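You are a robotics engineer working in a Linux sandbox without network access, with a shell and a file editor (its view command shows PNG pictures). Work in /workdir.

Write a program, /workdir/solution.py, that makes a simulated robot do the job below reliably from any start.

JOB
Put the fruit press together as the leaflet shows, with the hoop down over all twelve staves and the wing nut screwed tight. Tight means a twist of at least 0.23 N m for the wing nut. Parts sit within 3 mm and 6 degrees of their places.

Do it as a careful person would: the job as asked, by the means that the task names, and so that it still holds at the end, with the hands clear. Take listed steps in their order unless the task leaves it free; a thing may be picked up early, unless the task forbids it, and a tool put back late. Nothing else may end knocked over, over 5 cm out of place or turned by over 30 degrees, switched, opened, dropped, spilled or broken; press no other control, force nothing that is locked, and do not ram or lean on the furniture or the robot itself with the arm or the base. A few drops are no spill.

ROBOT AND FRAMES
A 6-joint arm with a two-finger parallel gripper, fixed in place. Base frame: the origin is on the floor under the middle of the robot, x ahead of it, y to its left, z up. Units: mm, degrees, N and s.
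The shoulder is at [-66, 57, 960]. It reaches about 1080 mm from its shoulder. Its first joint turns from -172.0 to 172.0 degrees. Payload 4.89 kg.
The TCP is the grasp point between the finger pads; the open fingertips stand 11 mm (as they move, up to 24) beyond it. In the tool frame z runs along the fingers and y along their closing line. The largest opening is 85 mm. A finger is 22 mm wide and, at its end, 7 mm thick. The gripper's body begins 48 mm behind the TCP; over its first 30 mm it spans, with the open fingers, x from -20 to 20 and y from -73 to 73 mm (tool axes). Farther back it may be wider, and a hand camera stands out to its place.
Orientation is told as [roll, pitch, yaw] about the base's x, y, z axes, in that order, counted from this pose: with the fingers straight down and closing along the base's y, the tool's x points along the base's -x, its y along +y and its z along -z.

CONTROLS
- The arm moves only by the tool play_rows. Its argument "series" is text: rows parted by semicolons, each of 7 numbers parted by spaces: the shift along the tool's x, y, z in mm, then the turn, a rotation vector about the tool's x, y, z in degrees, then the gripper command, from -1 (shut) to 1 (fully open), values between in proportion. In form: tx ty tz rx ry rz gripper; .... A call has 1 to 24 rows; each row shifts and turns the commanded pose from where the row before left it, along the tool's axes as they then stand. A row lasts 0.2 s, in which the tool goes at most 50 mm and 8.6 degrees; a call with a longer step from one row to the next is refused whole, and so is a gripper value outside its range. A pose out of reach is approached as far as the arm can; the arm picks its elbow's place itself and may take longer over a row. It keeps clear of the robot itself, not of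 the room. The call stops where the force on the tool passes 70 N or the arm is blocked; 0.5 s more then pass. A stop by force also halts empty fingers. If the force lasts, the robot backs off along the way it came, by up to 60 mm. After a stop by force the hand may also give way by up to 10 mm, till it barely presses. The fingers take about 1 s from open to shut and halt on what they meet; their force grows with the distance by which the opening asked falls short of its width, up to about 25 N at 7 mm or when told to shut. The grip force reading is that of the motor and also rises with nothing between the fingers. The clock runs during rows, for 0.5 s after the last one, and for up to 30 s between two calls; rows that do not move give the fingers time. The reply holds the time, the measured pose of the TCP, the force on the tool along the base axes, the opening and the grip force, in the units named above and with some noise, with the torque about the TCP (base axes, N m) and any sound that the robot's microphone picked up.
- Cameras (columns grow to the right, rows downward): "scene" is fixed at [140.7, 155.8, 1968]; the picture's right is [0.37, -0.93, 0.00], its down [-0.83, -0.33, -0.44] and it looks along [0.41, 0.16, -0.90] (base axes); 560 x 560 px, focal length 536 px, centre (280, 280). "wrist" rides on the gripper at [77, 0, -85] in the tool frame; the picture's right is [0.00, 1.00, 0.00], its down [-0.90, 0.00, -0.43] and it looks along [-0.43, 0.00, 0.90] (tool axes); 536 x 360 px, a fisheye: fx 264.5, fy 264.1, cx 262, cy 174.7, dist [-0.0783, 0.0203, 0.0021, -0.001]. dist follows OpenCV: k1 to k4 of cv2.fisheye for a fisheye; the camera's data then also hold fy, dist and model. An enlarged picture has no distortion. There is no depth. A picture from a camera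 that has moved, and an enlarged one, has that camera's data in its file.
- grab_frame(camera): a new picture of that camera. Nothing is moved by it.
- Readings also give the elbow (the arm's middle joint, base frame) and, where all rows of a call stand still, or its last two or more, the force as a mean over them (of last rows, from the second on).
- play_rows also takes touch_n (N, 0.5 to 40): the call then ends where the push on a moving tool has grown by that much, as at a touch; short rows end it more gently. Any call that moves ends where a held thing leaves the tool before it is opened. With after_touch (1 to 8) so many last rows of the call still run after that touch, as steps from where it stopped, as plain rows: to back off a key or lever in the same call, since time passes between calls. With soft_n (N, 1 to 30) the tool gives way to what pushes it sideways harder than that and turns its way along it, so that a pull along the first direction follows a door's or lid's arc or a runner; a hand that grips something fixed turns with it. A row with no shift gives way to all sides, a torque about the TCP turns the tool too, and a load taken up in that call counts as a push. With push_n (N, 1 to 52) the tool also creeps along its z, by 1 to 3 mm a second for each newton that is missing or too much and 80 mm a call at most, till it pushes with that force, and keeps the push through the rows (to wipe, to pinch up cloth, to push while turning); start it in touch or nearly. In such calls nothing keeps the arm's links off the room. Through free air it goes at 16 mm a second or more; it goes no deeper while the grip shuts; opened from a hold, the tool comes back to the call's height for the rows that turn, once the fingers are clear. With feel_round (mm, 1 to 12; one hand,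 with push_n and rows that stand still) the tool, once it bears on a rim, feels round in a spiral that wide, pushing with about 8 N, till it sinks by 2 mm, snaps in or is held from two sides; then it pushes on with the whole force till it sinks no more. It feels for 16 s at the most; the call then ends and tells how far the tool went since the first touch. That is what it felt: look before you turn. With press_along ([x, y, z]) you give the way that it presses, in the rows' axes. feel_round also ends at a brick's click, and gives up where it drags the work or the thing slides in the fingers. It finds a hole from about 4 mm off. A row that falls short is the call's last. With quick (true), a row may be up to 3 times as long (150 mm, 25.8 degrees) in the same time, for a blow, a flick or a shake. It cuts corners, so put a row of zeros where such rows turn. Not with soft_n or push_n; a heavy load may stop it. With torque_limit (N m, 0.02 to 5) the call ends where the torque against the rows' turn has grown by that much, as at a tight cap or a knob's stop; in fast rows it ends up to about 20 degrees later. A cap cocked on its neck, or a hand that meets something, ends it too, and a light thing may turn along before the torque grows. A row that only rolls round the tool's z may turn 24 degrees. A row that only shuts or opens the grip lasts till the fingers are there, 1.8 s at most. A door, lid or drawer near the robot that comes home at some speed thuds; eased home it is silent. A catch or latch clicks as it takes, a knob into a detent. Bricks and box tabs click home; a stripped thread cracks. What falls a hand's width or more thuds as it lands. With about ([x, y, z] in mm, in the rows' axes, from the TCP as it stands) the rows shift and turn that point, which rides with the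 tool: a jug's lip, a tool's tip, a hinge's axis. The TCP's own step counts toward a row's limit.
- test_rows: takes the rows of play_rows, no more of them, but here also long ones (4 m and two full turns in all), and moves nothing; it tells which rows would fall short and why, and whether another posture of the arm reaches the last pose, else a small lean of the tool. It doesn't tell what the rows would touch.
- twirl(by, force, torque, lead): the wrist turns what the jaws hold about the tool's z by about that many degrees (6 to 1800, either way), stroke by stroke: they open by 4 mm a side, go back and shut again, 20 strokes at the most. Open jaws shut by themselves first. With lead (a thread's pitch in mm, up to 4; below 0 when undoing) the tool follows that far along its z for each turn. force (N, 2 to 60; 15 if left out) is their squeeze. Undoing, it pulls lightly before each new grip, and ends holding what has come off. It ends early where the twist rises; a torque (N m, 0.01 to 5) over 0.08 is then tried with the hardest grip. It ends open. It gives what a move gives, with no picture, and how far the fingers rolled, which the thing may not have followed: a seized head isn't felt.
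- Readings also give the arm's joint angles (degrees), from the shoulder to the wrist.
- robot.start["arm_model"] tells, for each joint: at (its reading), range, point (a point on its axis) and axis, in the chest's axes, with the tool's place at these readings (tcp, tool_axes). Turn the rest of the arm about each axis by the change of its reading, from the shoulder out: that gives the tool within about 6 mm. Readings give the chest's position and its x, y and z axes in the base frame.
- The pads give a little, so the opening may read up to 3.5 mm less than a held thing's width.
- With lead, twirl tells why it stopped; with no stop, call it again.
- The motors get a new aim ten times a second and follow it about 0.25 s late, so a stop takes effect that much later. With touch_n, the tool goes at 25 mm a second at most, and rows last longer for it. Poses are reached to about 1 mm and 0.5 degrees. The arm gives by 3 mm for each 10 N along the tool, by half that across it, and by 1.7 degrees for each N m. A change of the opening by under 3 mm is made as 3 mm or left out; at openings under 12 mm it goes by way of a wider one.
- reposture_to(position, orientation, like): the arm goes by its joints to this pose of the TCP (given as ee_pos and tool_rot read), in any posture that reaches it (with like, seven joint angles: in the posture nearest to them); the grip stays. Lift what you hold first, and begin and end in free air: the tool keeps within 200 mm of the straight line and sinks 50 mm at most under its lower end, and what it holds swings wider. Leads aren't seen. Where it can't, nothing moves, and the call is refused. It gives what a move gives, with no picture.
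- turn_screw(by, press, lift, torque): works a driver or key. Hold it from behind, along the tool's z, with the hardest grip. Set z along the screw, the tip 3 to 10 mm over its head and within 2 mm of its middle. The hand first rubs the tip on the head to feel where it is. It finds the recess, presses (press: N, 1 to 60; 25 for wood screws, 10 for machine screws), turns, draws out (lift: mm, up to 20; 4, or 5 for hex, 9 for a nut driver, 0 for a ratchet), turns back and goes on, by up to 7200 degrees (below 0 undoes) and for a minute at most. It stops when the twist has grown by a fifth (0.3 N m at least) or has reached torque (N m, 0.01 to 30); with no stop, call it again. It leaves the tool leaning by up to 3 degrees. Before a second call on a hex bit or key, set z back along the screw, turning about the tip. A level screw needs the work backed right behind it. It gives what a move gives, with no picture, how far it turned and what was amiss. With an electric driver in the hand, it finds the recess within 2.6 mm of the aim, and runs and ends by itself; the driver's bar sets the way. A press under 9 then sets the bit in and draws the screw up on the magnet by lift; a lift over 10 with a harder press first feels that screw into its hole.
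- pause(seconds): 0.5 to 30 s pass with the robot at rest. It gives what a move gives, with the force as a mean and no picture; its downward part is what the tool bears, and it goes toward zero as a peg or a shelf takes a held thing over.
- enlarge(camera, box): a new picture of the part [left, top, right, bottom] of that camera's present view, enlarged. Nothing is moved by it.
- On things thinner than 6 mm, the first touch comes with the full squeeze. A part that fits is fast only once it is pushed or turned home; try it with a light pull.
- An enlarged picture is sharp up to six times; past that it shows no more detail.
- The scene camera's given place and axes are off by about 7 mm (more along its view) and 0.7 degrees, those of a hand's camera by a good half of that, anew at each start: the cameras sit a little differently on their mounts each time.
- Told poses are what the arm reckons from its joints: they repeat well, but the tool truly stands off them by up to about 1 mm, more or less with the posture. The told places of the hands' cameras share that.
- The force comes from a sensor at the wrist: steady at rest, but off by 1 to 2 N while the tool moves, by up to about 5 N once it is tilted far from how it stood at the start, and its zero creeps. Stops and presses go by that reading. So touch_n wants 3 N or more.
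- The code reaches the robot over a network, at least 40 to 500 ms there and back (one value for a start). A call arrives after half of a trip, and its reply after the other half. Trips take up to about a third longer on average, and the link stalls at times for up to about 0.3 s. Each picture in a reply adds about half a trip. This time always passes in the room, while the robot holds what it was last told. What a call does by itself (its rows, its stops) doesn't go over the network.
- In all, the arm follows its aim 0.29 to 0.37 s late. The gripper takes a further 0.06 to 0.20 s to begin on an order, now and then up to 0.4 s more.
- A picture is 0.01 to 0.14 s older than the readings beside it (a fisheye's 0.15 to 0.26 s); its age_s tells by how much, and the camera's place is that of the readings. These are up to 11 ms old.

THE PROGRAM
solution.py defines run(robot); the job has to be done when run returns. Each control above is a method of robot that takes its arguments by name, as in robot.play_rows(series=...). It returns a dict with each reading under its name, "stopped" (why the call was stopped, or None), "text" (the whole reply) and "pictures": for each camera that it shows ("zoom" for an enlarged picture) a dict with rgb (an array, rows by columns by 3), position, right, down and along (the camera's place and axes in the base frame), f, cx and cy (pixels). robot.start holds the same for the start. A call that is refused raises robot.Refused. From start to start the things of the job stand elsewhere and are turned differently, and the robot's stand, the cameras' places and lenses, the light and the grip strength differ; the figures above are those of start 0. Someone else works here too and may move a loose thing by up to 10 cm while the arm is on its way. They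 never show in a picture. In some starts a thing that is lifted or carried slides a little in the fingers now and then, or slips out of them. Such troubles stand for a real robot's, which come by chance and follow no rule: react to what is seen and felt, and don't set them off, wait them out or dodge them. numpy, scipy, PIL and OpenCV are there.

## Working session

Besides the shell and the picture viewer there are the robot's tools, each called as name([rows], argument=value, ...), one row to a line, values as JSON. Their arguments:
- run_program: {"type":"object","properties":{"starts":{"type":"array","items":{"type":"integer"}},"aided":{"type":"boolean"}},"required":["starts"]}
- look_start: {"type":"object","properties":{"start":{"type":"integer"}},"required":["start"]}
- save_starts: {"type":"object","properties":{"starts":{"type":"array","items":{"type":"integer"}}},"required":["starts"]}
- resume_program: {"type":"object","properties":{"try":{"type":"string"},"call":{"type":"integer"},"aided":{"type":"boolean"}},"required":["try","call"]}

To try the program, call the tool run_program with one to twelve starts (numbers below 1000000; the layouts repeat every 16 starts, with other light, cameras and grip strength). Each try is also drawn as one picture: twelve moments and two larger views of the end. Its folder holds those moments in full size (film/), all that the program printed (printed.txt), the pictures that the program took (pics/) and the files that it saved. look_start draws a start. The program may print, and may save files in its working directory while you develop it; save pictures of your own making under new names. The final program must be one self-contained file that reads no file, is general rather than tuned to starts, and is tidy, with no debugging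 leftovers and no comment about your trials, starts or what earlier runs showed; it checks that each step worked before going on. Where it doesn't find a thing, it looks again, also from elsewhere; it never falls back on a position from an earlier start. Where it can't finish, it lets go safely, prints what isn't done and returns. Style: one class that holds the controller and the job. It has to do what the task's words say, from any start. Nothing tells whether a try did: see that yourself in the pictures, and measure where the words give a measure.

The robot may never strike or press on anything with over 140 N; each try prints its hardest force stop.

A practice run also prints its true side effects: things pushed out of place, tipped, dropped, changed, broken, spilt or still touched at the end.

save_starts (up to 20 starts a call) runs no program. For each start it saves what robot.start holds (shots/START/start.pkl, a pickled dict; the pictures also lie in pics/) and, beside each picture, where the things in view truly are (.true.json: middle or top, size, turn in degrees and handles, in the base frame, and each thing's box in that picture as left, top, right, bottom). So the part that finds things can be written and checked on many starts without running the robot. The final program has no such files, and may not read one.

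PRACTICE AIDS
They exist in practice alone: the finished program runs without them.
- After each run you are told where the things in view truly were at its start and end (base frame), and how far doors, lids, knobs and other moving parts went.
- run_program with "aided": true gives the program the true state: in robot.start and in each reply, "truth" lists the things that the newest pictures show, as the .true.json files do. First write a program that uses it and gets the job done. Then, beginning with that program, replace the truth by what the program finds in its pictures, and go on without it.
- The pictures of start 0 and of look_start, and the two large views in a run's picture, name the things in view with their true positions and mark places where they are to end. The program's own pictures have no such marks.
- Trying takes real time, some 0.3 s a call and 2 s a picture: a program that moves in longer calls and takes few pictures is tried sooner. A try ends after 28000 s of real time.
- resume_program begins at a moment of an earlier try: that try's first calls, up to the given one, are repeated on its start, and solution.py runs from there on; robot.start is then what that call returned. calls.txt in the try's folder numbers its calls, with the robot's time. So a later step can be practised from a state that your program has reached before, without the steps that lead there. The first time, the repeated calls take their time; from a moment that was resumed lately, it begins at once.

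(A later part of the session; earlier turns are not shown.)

```bash
cd /workdir; cat src/a_vision.py
```

```text
"""Puts the fruit press together in the leaflet's order.

Every part is found by fitting its outline to pictures of the hand camera, which is first
calibrated on the pan. A part is measured again in the fingers before it is set in, and is
lowered by touch. The hand leans, so that the tall spindle passes beside its palm.

Lengths are in mm and angles in degrees. Poses are 4 x 4 matrices; a part's frame lies in the
middle of its underside, with z along its axis.
"""
from contextlib import suppress
from functools import lru_cache
from itertools import combinations, islice, product
from types import SimpleNamespace

import cv2
import numpy as np
from scipy.ndimage import maximum_filter
from scipy.spatial.transform import Rotation

# ---------------------------------------------------------------------------------- shapes

PAN_FLOOR, SOCKET_TOP, SPINDLE_TOP = 42.0, 62.0, 216.5
SOCKET_RADIUS = 62.0
BOARD = 10.0
STAVE = (-12.6, 12.6, -4.6, 4.6, 0.4, 104.6)
STAVE_MIDDLE = np.array([0, 0, 52.5])
RACK_SLOTS = np.array(list(product((-90, -30, 30, 90), (-57, 0, 57), [0])))
RAILS = [x + side for x in (-90, -30, 30, 90) for side in (-8, 8)]


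def shape(height, radius, solids, circles=(), sides=(), lines=()):
    """A part's model. Solids are rings (r0, r1, z0, z1) or boxes (x0, x1, y0, y1, z0, z1); its
    outline is made of circles (r, z), cylinder sides (r, z0, z1) and groups of straight lines."""
    return SimpleNamespace(height=height, radius=radius, solids=solids, circles=circles,
                           sides=sides, lines=lines)


def at_each_socket(*lines):
    """Lines given for one socket, repeated for all twelve."""
    return [Rotation.from_euler("z", angle, degrees=True).apply(line)
            for angle in range(0, 360, 30) for line in lines]


def mirrored(*ends):
    """A line and its mirror images in the part's two upright planes of symmetry."""
    return list({tuple(sorted((i * x, j * y, z) for x, y, z in ends)) for i in (-1, 1) for j in (-1, 1)})


def rectangle(x0, x1, y0, y1):
    corners = [(x0, y0, 0), (x1, y0, 0), (x1, y1, 0), (x0, y1, 0)]
    return [[side] for side in zip(corners, corners[1:] + corners[:1])]


SHAPES = {
    "rack": shape(
        0, 220, [(-148.6, 148.6, -158.6, 98.6, -50, -0.2)] + [(x - 2.6, x + 2.6, -74, 74, 0, 18) for x in RAILS],
        lines=rectangle(-149, 149, -159, 99)
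        + [[[(x + side, -70, 18.3), (x + side, 70, 18.3)] for x in RAILS for side in (-2.8, 2.8)]]),
    "board": shape(0, 200, [(-148.6, 148.6, -128.6, 128.6, -50, -0.2)], lines=rectangle(-149, 149, -129, 129)),
    "pan": shape(
        SPINDLE_TOP, 102,
        [(0, 101, 28, PAN_FLOOR), (98.2, 101.4, 28, 55), (54.8, 55.8, 28, 61), (69.5, 71, 28, 61.4),
         (0, 5.5, 28, 216.1)],
        circles=[(101.8, 55.8), (97.7, 55.8), (4, SPINDLE_TOP)], sides=[(5.7, 150, 208)],
        lines=[at_each_socket([(r, -12, z), (r, 12, z)])
               for r, z in ((53.5, 62), (56.6, 60.4), (67.4, 60.4), (71.4, 62))]
        + [at_each_socket(*[[(58, y, 60.4), (66, y, 60.4)] for y in (-13.4, 13.4)])]),
    "spout": shape(
        48, 128, [(100, 128, -5, 5, 37, 47)],
        lines=[[[(104, y, 42), (126, y, 42)]] for y in (-6, 6)] + [[[(128, -5, 45), (128, 5, 45)]]]),
    "strainer": shape(
        19, 51, [(7, 51, 0, 3), (7, 12, 0, 19)],
        circles=[(51, 3), (12, 19), (7.7, 19)], sides=[(12, 5, 17)]),
    "ram": shape(
        90, 50, [(7, 50, 0, 18.3), (7, 21, 0, 90)],
        circles=[(50, 18.3), (21, 90), (8.7, 90), (6.6, 88)], sides=[(21, 25, 85)]),
    "stave": shape(
        105, 14, [STAVE],
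        lines=[mirrored((-12.7, 4.7, z), (12.7, 4.7, z)) + mirrored((12.7, -4.7, z), (12.7, 4.7, z))
               for z in (104.7, 0.3)] + [mirrored((12.8, 4.9, 22), (12.8, 4.9, 102))]),
    "held stave": shape(
        105, 14, [STAVE],
        lines=[mirrored((x, -3.6, z), (x, 3.6, z)) for x, z in ((11.8, 105), (13, 103.8), (12.8, 0.8))]
        + [mirrored((12.8, 4.9, z0), (12.8, 4.9, z1)) for z0, z1 in ((2, 14), (20, 80))]),
    "hoop": shape(
        28, 74, [(69.5, 74, 0, 27.4), (60, 74, 13, 15)],
        circles=[(74, 28), (71.7, 28), (69.2, 25.5), (59.7, 15)]),
    "block": shape(
        18, 27, [(7.5, 27, 0, 18)],
        circles=[(27, 18), (8.7, 18), (6.7, 16)], sides=[(27, 3, 15)]),
    "washer": shape(
        10, 20, [(7.3, 20, 0, 10)],
        circles=[(20, 10), (8, 10), (6.8, 8.6)], sides=[(20, 2, 8)]),
    "nut": shape(
        32, 34, [(7, 14, 0, 22.5), *[(*x, -3.9, 3.9, *z) for x0, x1, z in (
            (14, 20, (8.5, 22.5)), (20, 25, (10.5, 27)), (25, 33.2, (13, 30.6))) for x in ((x0, x1), (-x1, -x0))]],
        circles=[(13.9, 22.5), (7.9, 22.5), (6.4, 21), (14.1, 0.3)], sides=[(14.1, 2, 20)],
        lines=[mirrored((15, 4.2, 23.5), (24.5, 4.2, 31)), mirrored((15, 4.2, 6.2), (32, 4.2, 12.2)),
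               mirrored((33.4, 4.2, 14), (33.4, 4.2, 30)),
               mirrored((26, 4.2, 31), (33, 4.2, 31)) + mirrored((33.6, -3, 31), (33.6, 3, 31))]),
}


# -------------------------------------------------------------------------------- geometry

def turn(vector):
    return cv2.Rodrigues(np.radians(np.array(vector, float)))[0]


def turn_vector(rotation):
    return Rotation.from_matrix(rotation).as_rotvec(degrees=True)


def unit(vectors):
    return vectors / (np.linalg.norm(vectors, axis=-1, keepdims=True) + 1e-9)


def frame(position=(0, 0, 0), rotation=np.eye(3)):
    pose = np.eye(4)
    pose[:3, :3], pose[:3, 3] = rotation, position
    return pose


def upright(position, yaw=0.0):
    return frame(position, turn([0, 0, yaw]))


def shifted(pose, by):
    return frame(by) @ pose


def nudged(pose, step):
    """The pose after a shift and a turn along its own axes."""
    return pose @ frame(step[:3], turn(step[3:]))


def inverse(pose):
    return frame(-pose[:3, :3].T @ pose[:3, 3], pose[:3, :3].T)


def carry(pose, points):
    return np.asarray(points, float) @ pose[:3, :3].T + pose[:3, 3]


def yaw_of(pose):
    return np.degrees(np.arctan2(-pose[0, 1], pose[1, 1]))


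def lean_of(pose):
    return np.degrees(np.arccos(np.clip(pose[2, 2], -1, 1)))


def wrap(angle, period=360.0):
    return (angle + period / 2) % period - period / 2


def apart(a, b):
    """The level distance between two poses."""
    return np.linalg.norm(a[:2, 3] - b[:2, 3])


def distance(bodies, points):
    """The signed distance of each point from the nearest of the bodies, given as (pose, solids)."""
    nearest = np.full(points.shape[:-1], np.inf)
    for pose, solids in bodies:
        x, y, z = np.moveaxis(carry(inverse(pose), points), -1, 0)
        for solid in solids:
            along = (np.hypot(x, y), z) if len(solid) == 4 else (x, y, z)
            bounds = [-np.inf, *solid[1:]] if len(solid) == 4 and solid[0] == 0 else solid
            gaps = np.array([np.maximum(low - v, v - high)
                             for v, low, high in zip(along, bounds[::2], bounds[1::2])])
            outside = np.sqrt((np.maximum(gaps, 0) ** 2).sum(0))
            nearest = np.minimum(nearest, outside + np.minimum(gaps.max(0), 0))
    return nearest


def skin(solids, spacing=8.0):
    """Points over the surfaces of the solids."""
    def steps(low, high):
        return np.linspace(low, high, int(np.ceil((high - low) / spacing)) + 1)

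    points = []
    for solid in solids:
        if len(solid) == 4:
            angles = steps(0, 2 * np.pi * solid[1]) / solid[1]
            points += [(solid[1] * np.cos(a), solid[1] * np.sin(a), z)
                       for a in angles for z in steps(*solid[2:])]
        else:
            grid = np.stack(np.meshgrid(*map(steps, solid[::2], solid[1::2])), -1).reshape(-1, 3)
            points += list(grid[((grid == solid[::2]) | (grid == solid[1::2])).any(1)])
    return np.array(points)


# --------------------------------------------------------------------------------- pictures

def make_view(picture, mount=None, blockers=()):
    """A picture with its camera's pose; mount corrects the told pose, blockers hide things."""
    told = frame(picture["position"], np.c_[picture["right"], picture["down"], picture["along"]])
    image = cv2.GaussianBlur(np.sqrt(picture["rgb"].astype(np.float32)) * 16, (0, 0), 0.8)
    return SimpleNamespace(
        rgb=picture["rgb"], image=image, field=edge_field(image), told=told, blockers=blockers,
        pose=told if mount is None else nudged(told, mount), f=picture["f"],
        centre=np.array([picture["cx"], picture["cy"]]), lens=picture.get("dist"))


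def project(view, points, camera=None):
    local = carry(inverse(view.pose if camera is None else camera), points)
    flat = local[..., :2] / np.maximum(local[..., 2:], 1.0)
    if view.lens is not None:
        spread = np.linalg.norm(flat, axis=-1, keepdims=True) + 1e-9
        angle = np.arctan(spread)
        flat = flat / spread * angle * np.polyval([*view.lens[::-1], 1], angle ** 2)
    return flat * view.f + view.centre


def pixel_size(view, point):
    return np.linalg.norm(point - view.pose[:3, 3]) / view.f


def in_picture(view, pixels, margin=3):
    size = np.array(view.rgb.shape[1::-1])
    return ((pixels > margin) & (pixels < size - 1 - margin)).all(-1)


def sample(image, pixels):
    grid = np.atleast_3d(pixels) if pixels.ndim == 3 else pixels[:, None]
    values = cv2.remap(image, grid.astype(np.float32), None, cv2.INTER_LINEAR,
                       borderMode=cv2.BORDER_REPLICATE)
    return values if pixels.ndim == 3 else values[:, 0]


def edge_field(image):
    """Per pixel, the doubled direction of the colour gradient, of length 0 (flat) to 1 (an edge)."""
    gx, gy = (cv2.Sobel(image, cv2.CV_32F, *order, scale=1 / 8) for order in ((1, 0), (0, 1)))
    field = np.dstack([(gx * gx - gy * gy).sum(2), 2 * (gx * gy).sum(2)])
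    square = np.linalg.norm(field, axis=2, keepdims=True) + 1e-6
    return field / (square + max(2.0, 6 * float(np.median(square))))


def doubled(normals):
    return np.stack([normals[..., 0] ** 2 - normals[..., 1] ** 2,
                     2 * normals[..., 0] * normals[..., 1]], -1)


@lru_cache(maxsize=None)
def fixed_outline(kind):
    """Rows of point, direction and group number along a part's circles and lines."""
    rows = []
    for group, (r, z) in enumerate(SHAPES[kind].circles):
        for a in np.linspace(0, 2 * np.pi, int(20 + r), endpoint=False):
            rows.append([r * np.cos(a), r * np.sin(a), z, -np.sin(a), np.cos(a), 0, group])
    for group, lines in enumerate(SHAPES[kind].lines, len(SHAPES[kind].circles)):
        for start, end in np.array(lines, float):
            length = np.linalg.norm(end - start)
            count = int(2.5 + length / 6) if kind == "pan" else int(3 + length / 5)
            rows += [[*(start + (end - start) * (i + 0.5) / count), *(end - start) / length, group]
                     for i in range(count)]
    return np.array(rows)


def outline(view, kind, pose, others=()):
    """The points, directions and groups of the part's outline that the view can see."""
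    eye = carry(inverse(pose), view.pose[:3, 3])
    rows = [fixed_outline(kind)]
    for r, z0, z1 in SHAPES[kind].sides:
        if np.hypot(*eye[:2]) > 1.5 * r:
            for side in (-1, 1):
                a = np.arctan2(eye[1], eye[0]) + side * np.arccos(r / np.hypot(*eye[:2]))
                rows.append([[r * np.cos(a), r * np.sin(a), z, 0, 0, 1, rows[0][-1, 6] + 1]
                             for z in np.linspace(z0, z1, int(3 + (z1 - z0) / 5))])
    rows = np.vstack(rows)
    rows = rows[in_picture(view, project(view, carry(pose, rows[:, :3])))]
    points = carry(pose, rows[:, :3])
    rays = view.pose[:3, 3] - points
    lengths = np.linalg.norm(rays, axis=1)
    near = np.cumsum(np.linspace(0.8, 7, 44))[:, None, None] * rays / lengths[:, None] + points
    seen = distance([(pose, SHAPES[kind].solids)], near).min(0, initial=1) > -0.05
    others = [body for body in others if apart(body[0], pose) < 260]
    seen &= distance(others, near).min(0, initial=9) > 1.0
    if view.blockers:
        far = np.minimum(np.linspace(40, 160, 25)[:, None], lengths) / lengths
        seen &= distance(view.blockers, view.pose[:3, 3] - far[..., None] * rays).min(0, initial=9) > 0.3
    return rows[seen, :3], rows[seen, 3:6], rows[seen, 6].astype(int)


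def traced(view, pose, points, directions):
    """Where outline points lie in the picture, and the outline's normals there."""
    pixels = project(view, carry(pose, points))
    along = unit(project(view, carry(pose, points + 0.5 * directions)) - pixels)
    return pixels, np.stack([-along[..., 1], along[..., 0]], -1)


def nearest_edges(view, pixels, normals, reach):
    """For each pixel, the offset along its normal to the likeliest edge, and whether one is there."""
    offsets = np.arange(-np.ceil(reach) - 1.5, np.ceil(reach) + 1.6, 0.5)
    along = np.c_[-normals[:, 1], normals[:, 0]]
    profile = sum(sample(view.image, (pixels + k * along)[:, None] + offsets[:, None] * normals[:, None])
                  for k in (-1.5, 0, 1.5)) / 3
    slope = np.linalg.norm(profile[:, 2:] - profile[:, :-2], axis=2)
    before, here, after = slope[:, :-2], slope[:, 1:-1], slope[:, 2:]
    offsets = offsets[2:-2]
    merit = np.where((here >= before) & (here > after) & (here > 2),
                     np.sqrt(here) * np.exp(-(offsets / reach) ** 2), 0)
    rows, best = np.arange(len(pixels)), merit.argmax(1)
    before, here, after = before[rows, best], here[rows, best], after[rows, best]
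    fine = 0.25 * (before - after) / np.minimum(before - 2 * here + after, -1e-6)
    return offsets[best] + fine, merit[rows, best] > 0


def support(views, kind, pose, others=()):
    """How well the pictures show the part's outline at this pose: about 0 (not) to 1 (fully)."""
    values, groups = [], []
    for view in views:
        points, directions, group = outline(view, kind, pose, others)
        if len(points):
            pixels, normals = traced(view, pose, points, directions)
            offset, found = nearest_edges(view, pixels, normals, 1.5)
            close = found * np.exp(-(offset / max(1.0, 0.6 / pixel_size(view, pose[:3, 3]))) ** 2)
            there = pixels + (found * offset)[:, None] * normals
            values.append(close * (sample(view.field, there) * doubled(normals)).sum(1))
            groups.append(group)
    if sum(map(len, values)) < 16:
        return 0.0
    values, groups = np.concatenate(values), np.concatenate(groups)
    weights = 1 / np.sqrt(np.bincount(groups)[groups])
    return float(np.average(values, weights=weights))


def fit(views, kind, pose, spread, others=(), start=np.zeros(6), pivot=np.zeros(3), mount=None,
        reaches=(2.0, 1.2, 0.7, 0.5)):
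    """Draws the part's outline onto the pictures' edges, beginning one step (start) from the pose.
    spread is the doubt about the pose along and about its own axes, which go through the pivot.
    With mount, the camera's mount is fitted too, in place."""
    spread = np.r_[spread, [5, 5, 5, 0.5, 0.5, 0.5] if mount is not None else np.zeros(6)]
    free = np.flatnonzero(spread)
    state = np.r_[start, np.zeros(6) if mount is None else mount]

    def pose_at(state):
        return nudged(pose @ frame(pivot), state[:6]) @ frame(-pivot)

    def pixels_at(view, points, state):
        camera = None if mount is None else nudged(view.told, state[6:])
        return project(view, carry(pose_at(state), points), camera)

    outlines = [outline(view, kind, pose_at(state), others) for view in views]
    for reach in reaches:
        slopes, misses = [np.zeros((0, len(free)))], [np.zeros(0)]
        for view, (points, directions, _) in zip(views, outlines):
            if len(points) < 6:
                continue
            pixels, normals = traced(view, pose_at(state), points, directions)
            pixel = pixel_size(view, carry(pose, points.mean(0)))
            offset, found = nearest_edges(view, pixels, normals, max(1.3, reach / pixel))
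            moved = [((pixels_at(view, points, state + 0.01 * np.eye(12)[i]) - pixels) * normals).sum(1)
                     for i in free]
            slopes.append(np.array(moved).T[found] * pixel / 0.01)
            misses.append(offset[found] * pixel)
        slopes, misses, step = np.vstack(slopes), np.concatenate(misses), np.zeros(len(free))
        for scale in reach * np.array([1, 0.6, 0.4, 0.3, 0.3]):
            weighted = slopes.T / (1 + ((misses - slopes @ step) / scale) ** 2) / 0.5 ** 2
            step = np.linalg.solve(weighted @ slopes + np.diag(spread[free] ** -2.0),
                                   weighted @ misses - state[free] / spread[free] ** 2)
        state[free] += step
        if mount is not None:
            mount[:] = state[6:]
            for view in views:
                view.pose = nudged(view.told, mount)
    return pose_at(state)


def refine(views, kind, pose, spread, others=(), pivot=np.zeros(3), tries=2):
    """The part's pose and its support, searched for within 2.5 spreads of the given pose."""
    spread = np.array(spread, float)
    lever = np.sqrt(((fixed_outline(kind)[:, None, :3] - pivot) ** 2 * (1 - np.eye(3))).sum(2).max(0))
    travel = 2.5 * spread * np.r_[1, 1, 1, np.radians(lever)]
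    grain = next(g for g in np.arange(0.6, 9, 0.2) if np.prod(2 * (travel // g) + 1) < 5000)
    axes = [np.arange(-n, n + 1) * 2.5 * s / max(n, 1) for n, s in zip(travel // grain, spread)]
    steps = np.stack(np.meshgrid(*axes, indexing="ij"), -1).reshape(-1, 6)
    rotations = Rotation.from_rotvec(steps[:, 3:], degrees=True).as_matrix()
    scores = -0.004 * ((steps / np.maximum(spread, 1e-6)) ** 2).sum(1)
    for view in views:
        points, directions, groups = outline(view, kind, pose, others)
        keep = slice(None, None, len(points) // 150 + 1)
        points, directions, groups = points[keep], directions[keep], groups[keep]
        if len(points) > 5:
            normals = traced(view, pose, points, directions)[1]
            moved = (points - pivot) @ rotations.transpose(0, 2, 1) + pivot + steps[:, None, :3]
            field = cv2.GaussianBlur(view.field, (0, 0), 0.4 * grain / pixel_size(view, pose[:3, 3]))
            meeting = (sample(field, project(view, carry(pose, moved))) * doubled(normals)).sum(2)
            scores += np.average(meeting, 1, 1 / np.sqrt(np.bincount(groups)[groups])) / len(views)
    scores = scores.reshape([len(axis) for axis in axes])
    peaks = np.flatnonzero(scores == maximum_filter(scores, 3))
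    fits = [fit(views, kind, pose, spread, others, steps[i], pivot, reaches=(grain, 0.8, 0.6, 0.5))
            for i in peaks[np.argsort(-scores.flat[peaks])][:tries]]
    return max(((support(views, kind, found, others), found) for found in fits), key=lambda item: item[0])


def plan_view(view, centre, half, z, pixel):
    """The picture as seen from straight above on the level z; rows run along x, columns along y."""
    steps = np.arange(-half, half, pixel)
    grid = np.stack(np.meshgrid(centre[0] + steps, centre[1] + steps, [z], indexing="ij"), -1)[:, :, 0]
    pixels = project(view, grid)
    coarse = pixel / pixel_size(view, [*centre[:2], z])
    image = cv2.GaussianBlur(view.image, (0, 0), 0.4 * coarse) if coarse > 1.5 else view.image
    return sample(image, pixels), in_picture(view, pixels), grid


def scan(view, kind, centre, half, levels, yaws=(0.0,), pixel=1.2, count=6):
    """The likeliest upright poses of a part on the given levels, as (score, pose), best first."""
    rows = fixed_outline(kind)
    rows = rows[(np.abs(rows[:, 5]) < 0.7) & (rows[:, 2] > 1) & (rows[:, 2] < 200)]
    heights = np.where(rows[:, 5] == 0, rows[:, 2], np.round(rows[:, 2] / 6) * 6)
    weights = 1 / np.sqrt(np.bincount(rows[:, 6].astype(int))[rows[:, 6].astype(int)])
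    size = int(np.hypot(rows[:, 0], rows[:, 1]).max() / pixel) + 2
    found = []
    for level in levels:
        scores = np.zeros(len(yaws), object)
        for z in np.unique(heights):
            image, valid, grid = plan_view(view, centre, half + size * pixel, level + z, pixel)
            field = cv2.GaussianBlur(edge_field(image) * valid[..., None], (0, 0), 0.6)
            layer = heights == z
            for i, yaw in enumerate(yaws):
                spots = np.rint(rows[layer, :3] @ turn([0, 0, yaw]).T / pixel).astype(int) + size
                normals = unit((rows[layer, 3:6] @ turn([0, 0, yaw]).T)[:, :2] * [1, -1])
                kernel = np.zeros((2 * size + 1, 2 * size + 1, 2), np.float32)
                np.add.at(kernel, (spots[:, 0], spots[:, 1]), doubled(normals) * weights[layer, None])
                scores[i] = scores[i] + cv2.matchTemplate(field, kernel, cv2.TM_CCORR)
        scores = np.array(list(scores)) / weights.sum()
        best = scores.max(0)
        for i, j in np.argwhere((best == maximum_filter(best, int(14 / pixel))) & (best > 0.15)):
            found.append((float(best[i, j]), upright([*grid[i + size, j + size, :2], level],
                                                     yaws[scores[:, i, j].argmax()])))
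    return sorted(found, key=lambda item: -item[0])[:count]


# ---------------------------------------------------------------------- staves in any pose

def edge_rays(view):
    """The rays through both ends of each straight edge in the picture."""
    finder = cv2.createLineSegmentDetector(cv2.LSD_REFINE_STD, quant=0.7)
    ends = finder.detect(cv2.cvtColor(view.rgb, cv2.COLOR_RGB2GRAY))[0]
    ends = np.zeros((0, 2, 2)) if ends is None else ends.reshape(-1, 2, 2)
    ends = ends[np.linalg.norm(ends[:, 0] - ends[:, 1], axis=1) > 22]
    return np.dstack([(ends - view.centre) / view.f, np.ones((len(ends), 2))]) @ view.pose[:3, :3].T


def agreement(view, points, directions):
    """How well the picture's edges run along these directions at these points."""
    pixels = project(view, points)
    along = unit(project(view, points + directions) - pixels)
    return -(sample(view.field, pixels) * doubled(along)).sum(-1) * in_picture(view, pixels)


def better_part(scores):
    """The mean over the views, counting the worst one only a little: it may show a hidden side."""
    return np.average(np.sort(scores, 0), 0, [0.2] + [1] * (len(scores) - 1))


def space_edges(views, low, high):
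    """Pairs of point and direction: where straight edges of two views meet between these corners."""
    found = []
    for (a, rays_a), (b, rays_b) in combinations([(view.pose[:3, 3], edge_rays(view)) for view in views], 2):
        planes_a, planes_b = (unit(np.cross(rays[:, 0], rays[:, 1])) for rays in (rays_a, rays_b))
        i, j = np.nonzero(np.abs(planes_a @ planes_b.T) < 0.99)
        ends = np.hstack([eye + rays * (planes @ (other - eye))[:, None, None] / (rays @ planes[..., None] + 1e-9)
                          for eye, other, rays, planes in ((a, b, rays_a[i], planes_b[j]),
                                                           (b, a, rays_b[j], planes_a[i]))])
        way = unit(ends[:, 1] - ends[:, 0])
        along = (ends * way[:, None]).sum(2)
        span = np.ptp(along, axis=1)
        shared = np.abs(along[:, ::2] - along[:, 1::2]).sum(1) - span
        good = ((ends > low) & (ends < high)).all((1, 2)) & (span < 130) & (shared > 15)
        found.append(np.stack([ends.mean(1), way], 1)[good])
    return np.vstack(found)


def long_edges(views, edges, count=150):
    """The middles and directions of those edges that all views bear out best over a stave's length."""
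    points = edges[:, :1] + np.arange(-90, 91, 3.0)[:, None] * edges[:, 1:]
    scores = better_part([cv2.blur(agreement(view, points, edges[:, 1:]), (35, 1))[:, 17:-17] for view in views])
    middles, ways = points[np.arange(len(edges)), 17 + scores.argmax(1)], edges[:, 1]
    kept = []
    for i in np.argsort(-scores.max(1)):
        gaps = middles[kept] - middles[i]
        twins = (np.linalg.norm(gaps, axis=1) < 25) & (np.linalg.norm(np.cross(gaps, ways[i]), axis=1) < 3)
        if len(kept) < count and not (twins & (np.abs(ways[kept] @ ways[i]) > 0.998)).any():
            kept.append(i)
    return zip(middles[kept], ways[kept])


def stave_along(views, middle, way):
    """The score and pose of the likeliest stave that has one of its long edges on this line."""
    rows, halves = fixed_outline("stave")[::2], np.array([12.6, 4.6, 52])
    points, groups = rows[:, :3] - STAVE_MIDDLE, rows[:, 6].astype(int)

    def score(view, rotations, middles):
        eyes = (view.pose[:3, 3] - middles)[:, None] @ rotations
        facing = ((np.abs(points) > halves) & (np.sign(points) * eyes > halves)).any(2)
        back = rotations.transpose(0, 2, 1)
        return np.average(agreement(view, points @ back + middles[:, None], rows[:, 3:6] @ back), 1,
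                          (facing + 1e-9) / np.sqrt(np.bincount(groups)[groups]))

    along = Rotation.align_vectors([way], [[0, 0, 1]])[0].as_matrix()
    rotations = np.array([along @ turn([0, 0, roll]) for roll in range(0, 360, 8)] * 2)
    middles = middle + (rotations @ np.repeat([[12.8, 4.9, 0], [-12.8, 4.9, 0]], 45, 0)[..., None])[..., 0]
    best = np.argsort(-better_part([score(view, rotations, middles) for view in views]))[:4]
    slides = np.arange(-36, 37, 1.5)[:, None] * way
    rotations, middles = np.repeat(rotations[best], len(slides), 0), (middles[best, None] + slides).reshape(-1, 3)
    scores = better_part([score(view, rotations, middles) for view in views])
    best = scores.argmax()
    return scores[best], frame(middles[best], rotations[best]) @ frame(-STAVE_MIDDLE)


def find_staves(views, low, high, others):
    """The supports and poses of staves that lie any way between these corners, best first."""
    def distinct(options, gap):
        kept = []
        for score, pose in sorted(options, key=lambda option: -option[0]):
            if all(np.linalg.norm((pose - other) @ [*STAVE_MIDDLE, 1]) > gap for _, other in kept):
                kept.append((score, pose))
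        return kept

    edges = space_edges(views, low, high)
    edges = edges[distance(others, edges[:, 0]) > 2.5][:30000]
    guesses = [stave_along(views, *edge) for edge in long_edges(views, edges)] if len(edges) else []
    poses = [fit(views, "stave", pose, [2, 2, 2, 2, 2, 6], others, pivot=STAVE_MIDDLE)
             for _, pose in distinct(guesses, 3)[:30]]
    return distinct([(support(views, "stave", pose, others), pose) for pose in poses], 9)
```

```bash
cd /workdir; sed -n 1,520p src/b_robot.py
```

```text
# --------------------------------------------------------------------------- hand and arm

DOWNWARD = np.diag([-1.0, 1.0, -1.0])
OPEN = 85.0


def pointing(yaw, tilt):
    """The tool's axes: fingers down, the hand leaning by tilt to its camera's side, which is -x
    at yaw 0."""
    return turn([0, 0, yaw]) @ turn([0, -tilt, 0]) @ DOWNWARD


def fingertip(width):
    """How far the fingertips stand beyond the TCP."""
    return np.sqrt(57.5 ** 2 - (width / 2 - 5.5) ** 2) - 33


@lru_cache(maxsize=None)
def hand_solids(width):
    half, tip = width / 2, fingertip(width)
    crank = np.radians(30) - np.arcsin((half - 5.5) / 57.5)
    knuckle = np.array([30.6 + 32 * np.cos(crank), -84 + 32 * np.sin(crank)])
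    finger = [(-11, 11, half, half + 7.5, tip - 38, tip), (-11, 11, half, half + 14, tip - 45, tip - 16),
              (-14, 14, half + 2, half + 31, tip - 58, tip - 33), (-14, 14, 25, knuckle[0], -92, -72)]
    finger += [(-14, 14, y - 7, y + 7, z - 7, z + 7)
               for y, z in np.linspace(knuckle, [half + 25.5, tip - 52], 5)]
    finger += [(-20, 20, y - 6, y + 6, z - 7, z + 7)
               for y, z in np.linspace([12.7, -78], [half + 7, tip - 45], 5)]
    return finger + [(x0, x1, -y1, -y0, z0, z1) for x0, x1, y0, y1, z0, z1 in finger] + [
        (-20, 20, -32, 32, -80, -52), (0, 38, -242, -75), (62, 103, -14, 14, -116, -76),
        (30, 70, -14, 14, -135, -100), (-70, -38, -15, 15, -128, -88)]


@lru_cache(maxsize=None)
def hand_skin(width):
    return skin(hand_solids(width), 9.0)


def read_arm(start):
    """The arm's joints, without the one that does not move."""
    model = {name: np.array(value) for name, value in start["arm_model"].items()}
    moving = np.linalg.norm(model["axis"], axis=1) > 0.5
    return SimpleNamespace(
        chest=frame(start["chest position"], np.array(start["chest axes"]).T), moving=moving,
        at=model["at"][moving], points=model["point"][moving], axes=model["axis"][moving],
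        limits=model["range"][moving] + [14, -14], tool=frame(model["tcp"], model["tool_axes"].T))


def chain(arm, angles):
    """The joints' points and axes and the tool's pose at these angles."""
    pose, points, axes = arm.chest, [], []
    for point, axis, angle in zip(arm.points, arm.axes, angles - arm.at):
        points.append(carry(pose, point))
        axes.append(pose[:3, :3] @ axis)
        rotation = turn(axis * angle)
        pose = pose @ frame(point - rotation @ point, rotation)
    return np.array(points), np.array(axes), pose @ arm.tool


def polar(arm, point):
    """A point's distance and bearing from the arm's first axis."""
    x, y = np.asarray(point)[:2] - carry(arm.chest, arm.points[0])[:2]
    return np.hypot(x, y), np.degrees(np.arctan2(y, x))


def wrist_yaw(arm, pose):
    """The tool's yaw, counted so that the last joint stays within its range."""
    neutral = polar(arm, pose[:3, 3])[1] - 15
    return neutral + wrap(yaw_of(pose) - neutral)


def posture(arm, pose):
    """The joint angles that reach the pose well within their ranges, or None."""
    home = arm.chest @ arm.tool
    swing = polar(arm, pose[:3, 3])[1] - polar(arm, home[:3, 3])[1]
    angles = arm.at + [swing, 0, 0, 0, 0, swing - wrist_yaw(arm, pose) + wrist_yaw(arm, home)]
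    for _ in range(14):
        points, axes, tool = chain(arm, angles)
        miss = np.r_[pose[:3, 3] - tool[:3, 3], 5 * turn_vector(pose[:3, :3] @ tool[:3, :3].T)]
        if np.linalg.norm(miss) < 1:
            return angles if 30 < abs(angles[4]) < 150 else None
        slopes = np.c_[np.radians(np.cross(axes, tool[:3, 3] - points)), 5 * axes]
        step = np.linalg.solve(slopes @ slopes.T + 0.02 * np.eye(6), slopes @ miss)
        angles = np.clip(angles + step / max(1, np.abs(step).max() / 25), *arm.limits.T)
    return None


def wrist_points(arm, angles):
    """Points along the middle of the forearm and the wrist."""
    points, axes, _ = chain(arm, angles)
    corners = [*points[2:5], points[5] - 100 * axes[5]]
    return np.vstack([np.linspace(a, b, 6) for a, b in zip(corners, corners[1:])])


def keep_shoulder_off(arm, edge):
    """Limits the first joint, so that the shoulder's housing stays short of the table's edge at x."""
    reach = (edge - 15 - carry(arm.chest, arm.points[0])[0]) / 190
    arm.limits[0, 0] = -np.degrees(np.arcsin(np.clip(reach, 0.58, 1)))


def steps_between(start, goal, length, angle):
    """Poses from start to goal in a straight line, no farther apart than this length and angle."""
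    shift, twist = goal[:3, 3] - start[:3, 3], turn_vector(start[:3, :3].T @ goal[:3, :3])
    count = int(max(np.linalg.norm(shift) / length, np.linalg.norm(twist) / angle)) + 1
    return [frame(start[:3, 3] + shift * i / count, start[:3, :3] @ turn(twist * i / count))
            for i in range(1, count + 1)]


def series(start, poses, opening):
    """The rows that lead from start through the poses."""
    changes = [inverse(before) @ after for before, after in zip([start, *poses], poses)]
    rows = [[*change[:3, 3], *turn_vector(change[:3, :3]), 2 * opening / OPEN - 1] for change in changes]
    return "; ".join(" ".join(f"{value:.4f}" for value in row) for row in rows)


# ---------------------------------------------------------------------------------- the job

def grips(width, opening, height, tilts, yaws=range(0, 360, 15), back=0.0, side=0.0):
    """Ways to hold a part, each with the tool's pose on it. They are given by the part's width,
    the opening on the way to it, the height of the fingers' lowest corner over its underside, the
    hand's tilts and yaws, and how far the fingertips stand from its axis, away from the camera
    and along the closing line."""
    found = []
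    for yaw, tilt in product(yaws, tilts):
        rotation = pointing(0, tilt)
        tips = np.array([back, side, height + 11 * abs(np.sin(np.radians(tilt)))])
        pose = upright([0, 0, 0], yaw) @ frame(tips - fingertip(width) * rotation[:, 2], rotation)
        found.append(SimpleNamespace(width=width, opening=opening, pose=pose))
    return found


def overturned(kind):
    """A part's pose on itself, upside down."""
    return frame([0, 0, SHAPES[kind].height], turn([180, 0, 0]))


def righting_grips():
    """Ways to hold a fallen stave near either end, by which it can be stood on its other end."""
    found = []
    for (width, depth, yaws), (reach, play), height, tilt in product(
            ((26, 10, (90, 270)), (10, 26, (0, 180))), ((9, 14), (8, 7)), (50, 75), range(-75, 61, 15)):
        back = np.sign(tilt) * (reach - depth / 2 - 11 * np.cos(np.radians(tilt)))
        found += grips(width, width + play, height, [tilt], yaws, back)
    found = [grip for grip in found if carry(grip.pose, hand_skin(grip.opening))[:, 2].min() > 22]
    return found + [SimpleNamespace(width=grip.width, opening=grip.opening, pose=overturned("stave") @ grip.pose)
                    for grip in found]


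def step(name, kind, seat, entry, grips):
    """A step of the leaflet: the part's seat on the pan and the height at which it is threaded.
    The nut comes to rest on the thread, over its seat."""
    return SimpleNamespace(name=name, kind=kind, seat=seat, entry=entry, grips=grips,
                           rest=seat[2, 3] + 9.5 * (kind == "nut"))


def leaflet():
    def on_spindle(name, kind, z, grips):
        return step(name, kind, upright([0, 0, z]), SPINDLE_TOP, grips)

    steps = [on_spindle("strainer disc", "strainer", PAN_FLOOR, grips(24, 44, 5.5, (40,), back=5)),
             on_spindle("ram", "ram", 45, grips(42, 62, 65, (30, 35), back=5))]
    for i in range(12):
        seat = upright([0, 0, 0], 90 + 30 * i) @ upright([SOCKET_RADIUS, 0, PAN_FLOOR], 90)
        steps.append(step(f"stave {i + 1}", "stave", seat, SOCKET_TOP, grips(10, 28, 80, (25,), (0, 180), back=5)))
    steps.append(step("hoop", "hoop", upright([0, 0, 134]), 147, grips(5, 20, 16.5, (0, 10), side=71.5)))
    for i, tilts in enumerate([(28, 35), (10, 25, 35), (10, 25, 35)]):
        steps.append(on_spindle(f"block {i + 1}", "block", 135 + 18 * i, grips(54, 70, 2, tilts, back=7)))
    steps.append(on_spindle("washer", "washer", 189, grips(40, 56, 1.5, (0, 10, 25))))
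    steps.append(on_spindle("wing nut", "nut", 199, grips(28, 44, 4, (0, 8, 15, 25), (0, 28, 152, 180, 208, 332))))
    return steps


def loose_part(kind, pose, score=1.0, stray=False):
    """A thing that is not part of the press yet. A stray one may lie any way, and on other things."""
    return SimpleNamespace(kind=kind, pose=pose, score=score, stray=stray)


def middle_of(part):
    return carry(part.pose, [0, 0, SHAPES[part.kind].height / 2])


@lru_cache(maxsize=None)
def part_skin(kind):
    return skin(SHAPES[kind].solids, 5)


def surface(kind, pose):
    return carry(pose, part_skin(kind))


def gap_around(part, bodies):
    """How far the part stays from the bodies; below zero, how far it reaches into them."""
    gap = distance(bodies, surface(part.kind, part.pose)).min()
    if part.kind == "stave":
        gap = min(gap, distance(bodies, carry(part.pose, np.linspace([0, 0, 5], [0, 0, 100], 20))).min() - 4.6)
    return gap


def fallen(part):
    return part.kind == "stave" and lean_of(part.pose) > 8


def hover(part, grip):
    """The tool's pose from which it comes down to the grip, square to the closing line."""
    goal = part.pose @ grip.pose
    way = np.array([0, 0, 1]) - goal[2, 1] * goal[:3, 1]
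    depth = surface(part.kind, part.pose)[:, 2].max() - carry(goal, hand_skin(grip.width))[:, 2].min()
    return shifted(goal, way / way[2] * (depth + (90 if fallen(part) else 22)))


def overlap(part, other):
    """Whether two parts would be in the same place."""
    if part.stray or other.stray:
        return np.linalg.norm(middle_of(part) - middle_of(other)) < 12
    return apart(part.pose, other.pose) < 0.6 * (SHAPES[part.kind].radius + SHAPES[other.kind].radius)


def wall(foot, lean, half_width, height):
    """A body that leans back from a line on the table, as the leaflet does."""
    return foot @ frame(rotation=turn([0, lean, 0])), [(0, 200, -half_width, half_width, -100, height)]


SEEN, LIKELY = 0.42, 0.32
CRAMPED = 1000
TIGHT = 0.45
PROBES = np.array([(0, 0), (-1, 0), (0, 0), (1, 0), (0, -1), (0, 1), (-2, 0), (2, 0), (0, 0), (-3, 0), (3, 0)])
SMALL = ("block", "washer", "nut")
YAWS = {"pan": np.arange(0, 30, 5.0), "stave": np.arange(0, 180, 15.0), "nut": np.arange(0, 180, 12.0)}


class Stuck(Exception):
    """The job cannot go on."""


class Slipped(Exception):
    """The held part has left the fingers."""


class FruitPress:
    """Drives the robot and assembles the press."""

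    def __init__(self, robot):
        self.robot = robot
        self.arm = read_arm(robot.start)
        keep_shoulder_off(self.arm, 0)
        self.note(robot.start)
        self.aim, self.opening = self.tool, OPEN
        self.lens = make_view(robot.start["pictures"]["wrist"])
        self.camera = inverse(self.tool) @ self.lens.told
        self.mount = np.zeros(6)
        self.level = self.arm.chest[2, 3] - 60
        self.pan = None
        self.steps = leaflet()
        self.loose, self.seated = [], []
        self.boards, self.table, self.leaflet = [], [], []
        self.spills, self.failures = [], []
        self.hunts = 0
        self.stave_aim = np.array([-0.5, -0.2])
        self.held = None

    # ------------------------------------------------------------------------------ motion

    def note(self, reply):
        rotation = Rotation.from_euler("xyz", reply["tool_rot"], degrees=True).as_matrix()
        self.tool = frame(reply["ee_pos"], rotation @ DOWNWARD)
        self.width = reply["gripper_width"]
        self.force, self.moment = np.array(reply["force"]), np.array(reply["moment"])
        self.angles = np.array(reply["joint angles"])[self.arm.moving]

    def play(self, poses, **options):
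        """Moves through the poses; tells whether the last one was reached."""
        for first in range(0, len(poses), 24):
            batch = poses[first:first + 24]
            reply = self.robot.play_rows(series=series(self.aim, batch, self.opening), **options)
            self.aim = batch[-1]
            self.note(reply)
            short = reply["stopped"] or np.linalg.norm(self.tool[:3, 3] - self.aim[:3, 3]) > 8
            if short:
                self.aim = self.tool
            if self.held and self.width < 0.6 * self.held.width:
                self.held, self.opening = None, self.held.grip.opening
                raise Slipped
            if short:
                return False
        return True

    def go(self, *goals, stride=35.0, **options):
        """Moves in straight lines through the goals and comes to rest."""
        poses = []
        for start, goal in zip([self.aim, *goals], goals):
            poses += steps_between(start, goal, stride, 8.0)
        return self.play(poses + [goals[-1]] * 2, **options)

    def set_jaws(self, opening):
        self.opening = opening
        self.play([self.aim] * 3)

    def within_reach(self, pose):
        """The nearest pose on the same bearing that the arm reaches."""
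        radius, bearing = polar(self.arm, pose[:3, 3])
        way = turn([0, 0, bearing]) @ [np.sign(500 - radius), 0, 0]
        for length in range(0, 400, 15):
            if posture(self.arm, shifted(pose, way * length)) is not None:
                return shifted(pose, way * length)
        return pose

    def overhead(self, pose):
        """The pose raised till the hand and what it holds pass over the spindle and the leaflet."""
        points = np.vstack([hand_skin(10), surface(self.held.kind, self.held.pose) if self.held else hand_skin(OPEN)])
        pose = shifted(pose, [0, 0, max(self.level + SPINDLE_TOP + 20 - carry(pose, points)[:, 2].min(), 0)])
        while distance(self.leaflet, carry(pose, points)).min() < 25:
            pose = shifted(pose, [0, 0, 15])
        return pose

    def route(self, goal, *onward):
        """A way up, across over everything and down to the goal, from which the arm gets on to
        the onward poses as well; None if there is none."""
        rise, fall = (self.within_reach(self.overhead(pose)) for pose in (self.aim, goal))
        first, last = posture(self.arm, rise), posture(self.arm, fall)
        if last is None:
            return None
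        first = self.angles if first is None else first
        count = int(max(apart(rise, fall) / 100, np.abs(last - first).max() / 23)) + 1
        for bulge in (0, 12, 25) if count > 1 else (0,):
            across = [first + share * (last - first) + bulge * np.sin(np.pi * share) * np.array([0, 1, -1, 0, 0, 0])
                      for share in np.arange(1, count) / count]
            way = [rise, *(self.within_reach(self.overhead(chain(self.arm, angles)[2])) for angles in across),
                   fall, goal]
            if "would fall short" not in self.robot.test_rows(series=series(self.aim, [*way, *onward], OPEN)):
                return way
        return None

    def travel(self, plans):
        """Takes the first plan that the arm can follow. A plan is a goal and poses that have to be
        within reach from there. Returns the plan's number once at its goal, else None."""
        for number, plan in enumerate(islice(plans, 12)):
            way = self.route(*plan)
            if way:
                return number if self.go(*way, stride=40.0) else None
        return None

    # ------------------------------------------------------------------------------ seeing

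    def look(self, point, radius):
        """An enlarged picture of the surroundings of a point."""
        camera = nudged(self.tool @ self.camera, self.mount)
        half = max(45.0, self.lens.f * np.arctan(radius / np.linalg.norm(point - camera[:3, 3])))
        size = np.array(self.lens.rgb.shape[1::-1])
        middle = np.clip(project(self.lens, point, camera), 0, size)
        box = np.r_[np.maximum(middle - half, 0), np.minimum(middle + half, size)]
        picture = self.robot.enlarge(camera="wrist", box=[int(v) for v in box])["pictures"]["zoom"]
        return make_view(picture, self.mount, [(self.tool, hand_solids(round(self.width)))])

    def vantages(self, point, away, slant, swing, aside):
        """Poses from which the camera sees the point, best first. It comes from the robot's side,
        swung round from there and slanting as asked, as far as the arm's reach allows."""
        bearing, sight = polar(self.arm, point)[1] + swing, turn([0, -18, 0])[:, 2]
        point = point + turn([0, 0, bearing]) @ [0, aside, 0]
        options = product(range(-10, 50, 5), range(-90, 91, 30))
        for other, veer in sorted(options, key=lambda option: abs(option[0] - slant) + 0.7 * abs(option[1])):
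            rotation = pointing(bearing + veer, other - 18)
            pose = self.overhead(frame(point - rotation @ (self.camera[:3, 3] + away * sight), rotation))
            if posture(self.arm, pose) is not None:
                yield [pose]

    def view_of(self, point, radius, away, slant=10, swing=0, aside=0):
        self.travel(self.vantages(point, away, slant, swing, aside))
        if not self.held and self.opening < OPEN:
            self.set_jaws(OPEN)
        view = self.look(point, radius)
        view.spot, view.half = point, radius
        return view

    def press_bodies(self):
        bodies = [(self.pan, SHAPES["pan"].solids + SHAPES["spout"].solids)]
        return bodies + [(self.pan @ done.seat, SHAPES[done.kind].solids) for done in self.seated]

    def bodies(self, without=None):
        """The press, the rack's rails and the loose parts."""
        rails = [(board.pose, SHAPES[board.kind].solids[1:]) for board in self.boards if board is not without]
        return self.press_bodies() + rails + [(part.pose, SHAPES[part.kind].solids)
                                              for part in self.loose if part is not without]

    def slabs(self):
        """The two boards as bodies."""
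        return [(board.pose, SHAPES[board.kind].solids[:1]) for board in self.boards]

    # ----------------------------------------------------------------------------- the pan

    def spot_pan(self, view, centre, half, levels, others=()):
        """The pan's likeliest pose in one view, with its support."""
        options = [(0.0, None)]
        for _, rough in scan(view, "pan", centre, half, levels, YAWS["pan"], pixel=2.5, count=2):
            nearby = rough[2, 3] + np.array([-6, 0, 6])
            for _, pose in scan(view, "pan", rough[:3, 3], 8, nearby, YAWS["pan"], count=1):
                bodies = [(pose @ seat, solids) for seat, solids in others]
                pose = fit([view], "pan", pose, [3, 3, 6, 0, 0, 3], bodies)
                options.append((support([view], "pan", pose, bodies), pose))
        return max(options, key=lambda option: option[0])

    def calibrate(self, rough):
        """Measures the pan and the camera's mount from all round; tells whether the views agree."""
        views, poses = [], []
        for stand in ((330, 10, -75), (300, 15, -20, -150), (260, 35, -10), (300, 15, 20, 150), (280, 25, 70)):
            view = self.view_of(carry(rough, [0, 0, 70]), 140, *stand)
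            score, pose = self.spot_pan(view, rough[:3, 3], 110, [rough[2, 3]])
            if score > SEEN:
                views, poses, rough = views + [view], poses + [pose], pose
        if len(views) < 4:
            return False
        slopes = np.vstack([np.c_[np.eye(3), -view.told[:3, :3]] for view in views] + [0.2 * np.eye(6)[3:]])
        places = np.r_[np.concatenate([pose[:3, 3] for pose in poses]), np.zeros(3)]
        solution = np.linalg.lstsq(slopes, places, rcond=None)[0]
        mount = np.r_[solution[3:], np.zeros(3)]
        for view in views:
            view.pose = nudged(view.told, mount)
        pan = fit(views, "pan", upright(solution[:3], yaw_of(rough)), [3, 3, 5, 0, 0, 3],
                  reaches=(2.0, 1.4, 1.0, 0.7, 0.5), mount=mount)
        if min(support([view], "pan", pan) for view in views) < SEEN:
            return False
        self.mount, self.level = mount, pan[2, 3]
        self.pan = max((pan @ upright([0, 0, 0], angle) for angle in range(0, 360, 30)),
                       key=lambda pose: support(views, "spout", pose))
        self.leaflet = [wall(frame(pan[:3, 3] + [130, 0, 0]), 20, 225, 300)]
        keep_shoulder_off(self.arm, pan[0, 3] - 235)
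        return True

    def find_pan(self):
        for x, y in ((500, 250), (500, -100), (450, 600), (320, 250), (680, 250), (680, -100), (650, 550)):
            spot = carry(self.arm.chest, [x, y, self.level - self.arm.chest[2, 3]])
            view = self.view_of(spot, 300, 440)
            score, rough = self.spot_pan(view, spot, 220, self.level + np.arange(-60, 61, 12))
            if score > SEEN and (self.calibrate(rough) or self.calibrate(rough)):
                return
        raise Stuck("the pan was not found")

    def hiding_pan(self):
        """What may hide the pan: the seated parts and the held one."""
        held = [(self.tool @ self.held.pose, SHAPES[self.held.kind].solids)] if self.held else []
        return self.press_bodies()[1:] + held

    def track_pan(self, view):
        """Measures the pan anew; tells whether the view shows it where it was."""
        expected = upright([*self.pan[:2, 3], self.level], yaw_of(self.pan))
        score, pose = refine([view], "pan", expected, [1.5, 1.5, 0.3, 0, 0, 0.8], self.hiding_pan())
        if score > SEEN:
            self.pan = pose
        return score > SEEN

    def refind_pan(self):
        """Finds the pan after it was moved, and returns the view that shows it."""
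        seated = [(done.seat, SHAPES[done.kind].solids) for done in self.seated]
        for swing in (0, 60, -60, 30):
            view = self.view_of(carry(self.pan, [0, 0, 60]), 240, 420, 10, swing)
            score, pose = self.spot_pan(view, self.pan[:3, 3], 130, [self.level], seated)
            if score > LIKELY:
                self.pan = max((upright([*pose[:2, 3], self.level], yaw_of(pose) + angle)
                                for angle in range(0, 360, 30)),
                               key=lambda pan: support([view], "spout", pan)
                               - abs(wrap(yaw_of(pan) - yaw_of(self.pan))) / 200)
                if self.track_pan(view):
                    return view
        raise Stuck("the pan is no longer to be seen")

    # ---------------------------------------------------------------------- the loose parts

    def rests(self, part, bodies=()):
        """Whether the part would rest on the table, a board or one of the bodies, and reach into none."""
        return not self.table or abs(gap_around(part, [*self.table, *self.slabs(), *bodies])) < 4

    def refit(self, views, kind, pose, others):
        """The support and pose of a part near this pose: on the table, on a board or, if it is
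        small, leaning on a board's edge."""
        twist = 4 if kind in YAWS else 0
        flat = [upright([*pose[:2, 3], self.level + rise], yaw_of(pose)) for rise in (0, BOARD, BOARD / 2)]
        starts = [start for start in flat[:2] if self.rests(loose_part(kind, start))] or flat[:2]
        score, found = max((refine(views, kind, start, [2.5, 2.5, 0.4, 0, 0, twist], others, tries=1)
                            for start in starts), key=lambda option: option[0])
        leans = lean_of(pose) > 3
        if kind in SMALL and (leans or score < 0.7):
            rival, leaning = refine(views, kind, pose if leans else flat[2], [2, 2, 2, 8, 8, twist],
                                    others, np.array([0, 0, SHAPES[kind].height]))
            if lean_of(leaning) > 5 and rival > score + (0.06 if len(views) > 1 or not leans else -0.2):
                return rival, leaning
        return score, found

    def showing(self, views, part):
        """Those of the views that have enough of the part in sight."""
        return [view for view in views if len(outline(view, part.kind, part.pose, self.bodies(part))[0]) > 25]

    def remeasure(self, part, views):
        """Measures a part anew; returns False if the views should show it there, and do not."""
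        views, others = self.showing(views, part), self.bodies(part)
        if not views:
            return True
        if part.stray:
            score, pose = refine(views, part.kind, part.pose, [1, 1, 1, 1, 1, 2 * (part.kind in YAWS)], others,
                                 np.array([0, 0, SHAPES[part.kind].height / 2]))
        else:
            score, pose = self.refit(views, part.kind, part.pose, others)
        if score > LIKELY:
            part.pose = pose
        return score > LIKELY

    def known(self, kind):
        return [part for part in self.loose if part.kind == kind]

    def forget(self, *parts):
        self.loose = [other for other in self.loose if all(other is not part for part in parts)]

    def failed_on(self, part):
        """The tool's poses in the failed attempts at a part in this place."""
        return [tool for place, tool in self.failures if np.linalg.norm(place - middle_of(part)) < 12]

    def missing(self, kind):
        """Whether fewer loose parts of this kind are known than are still needed."""
        return len(self.known(kind)) < sum(step.kind == kind for step in self.steps[len(self.seated):])
```

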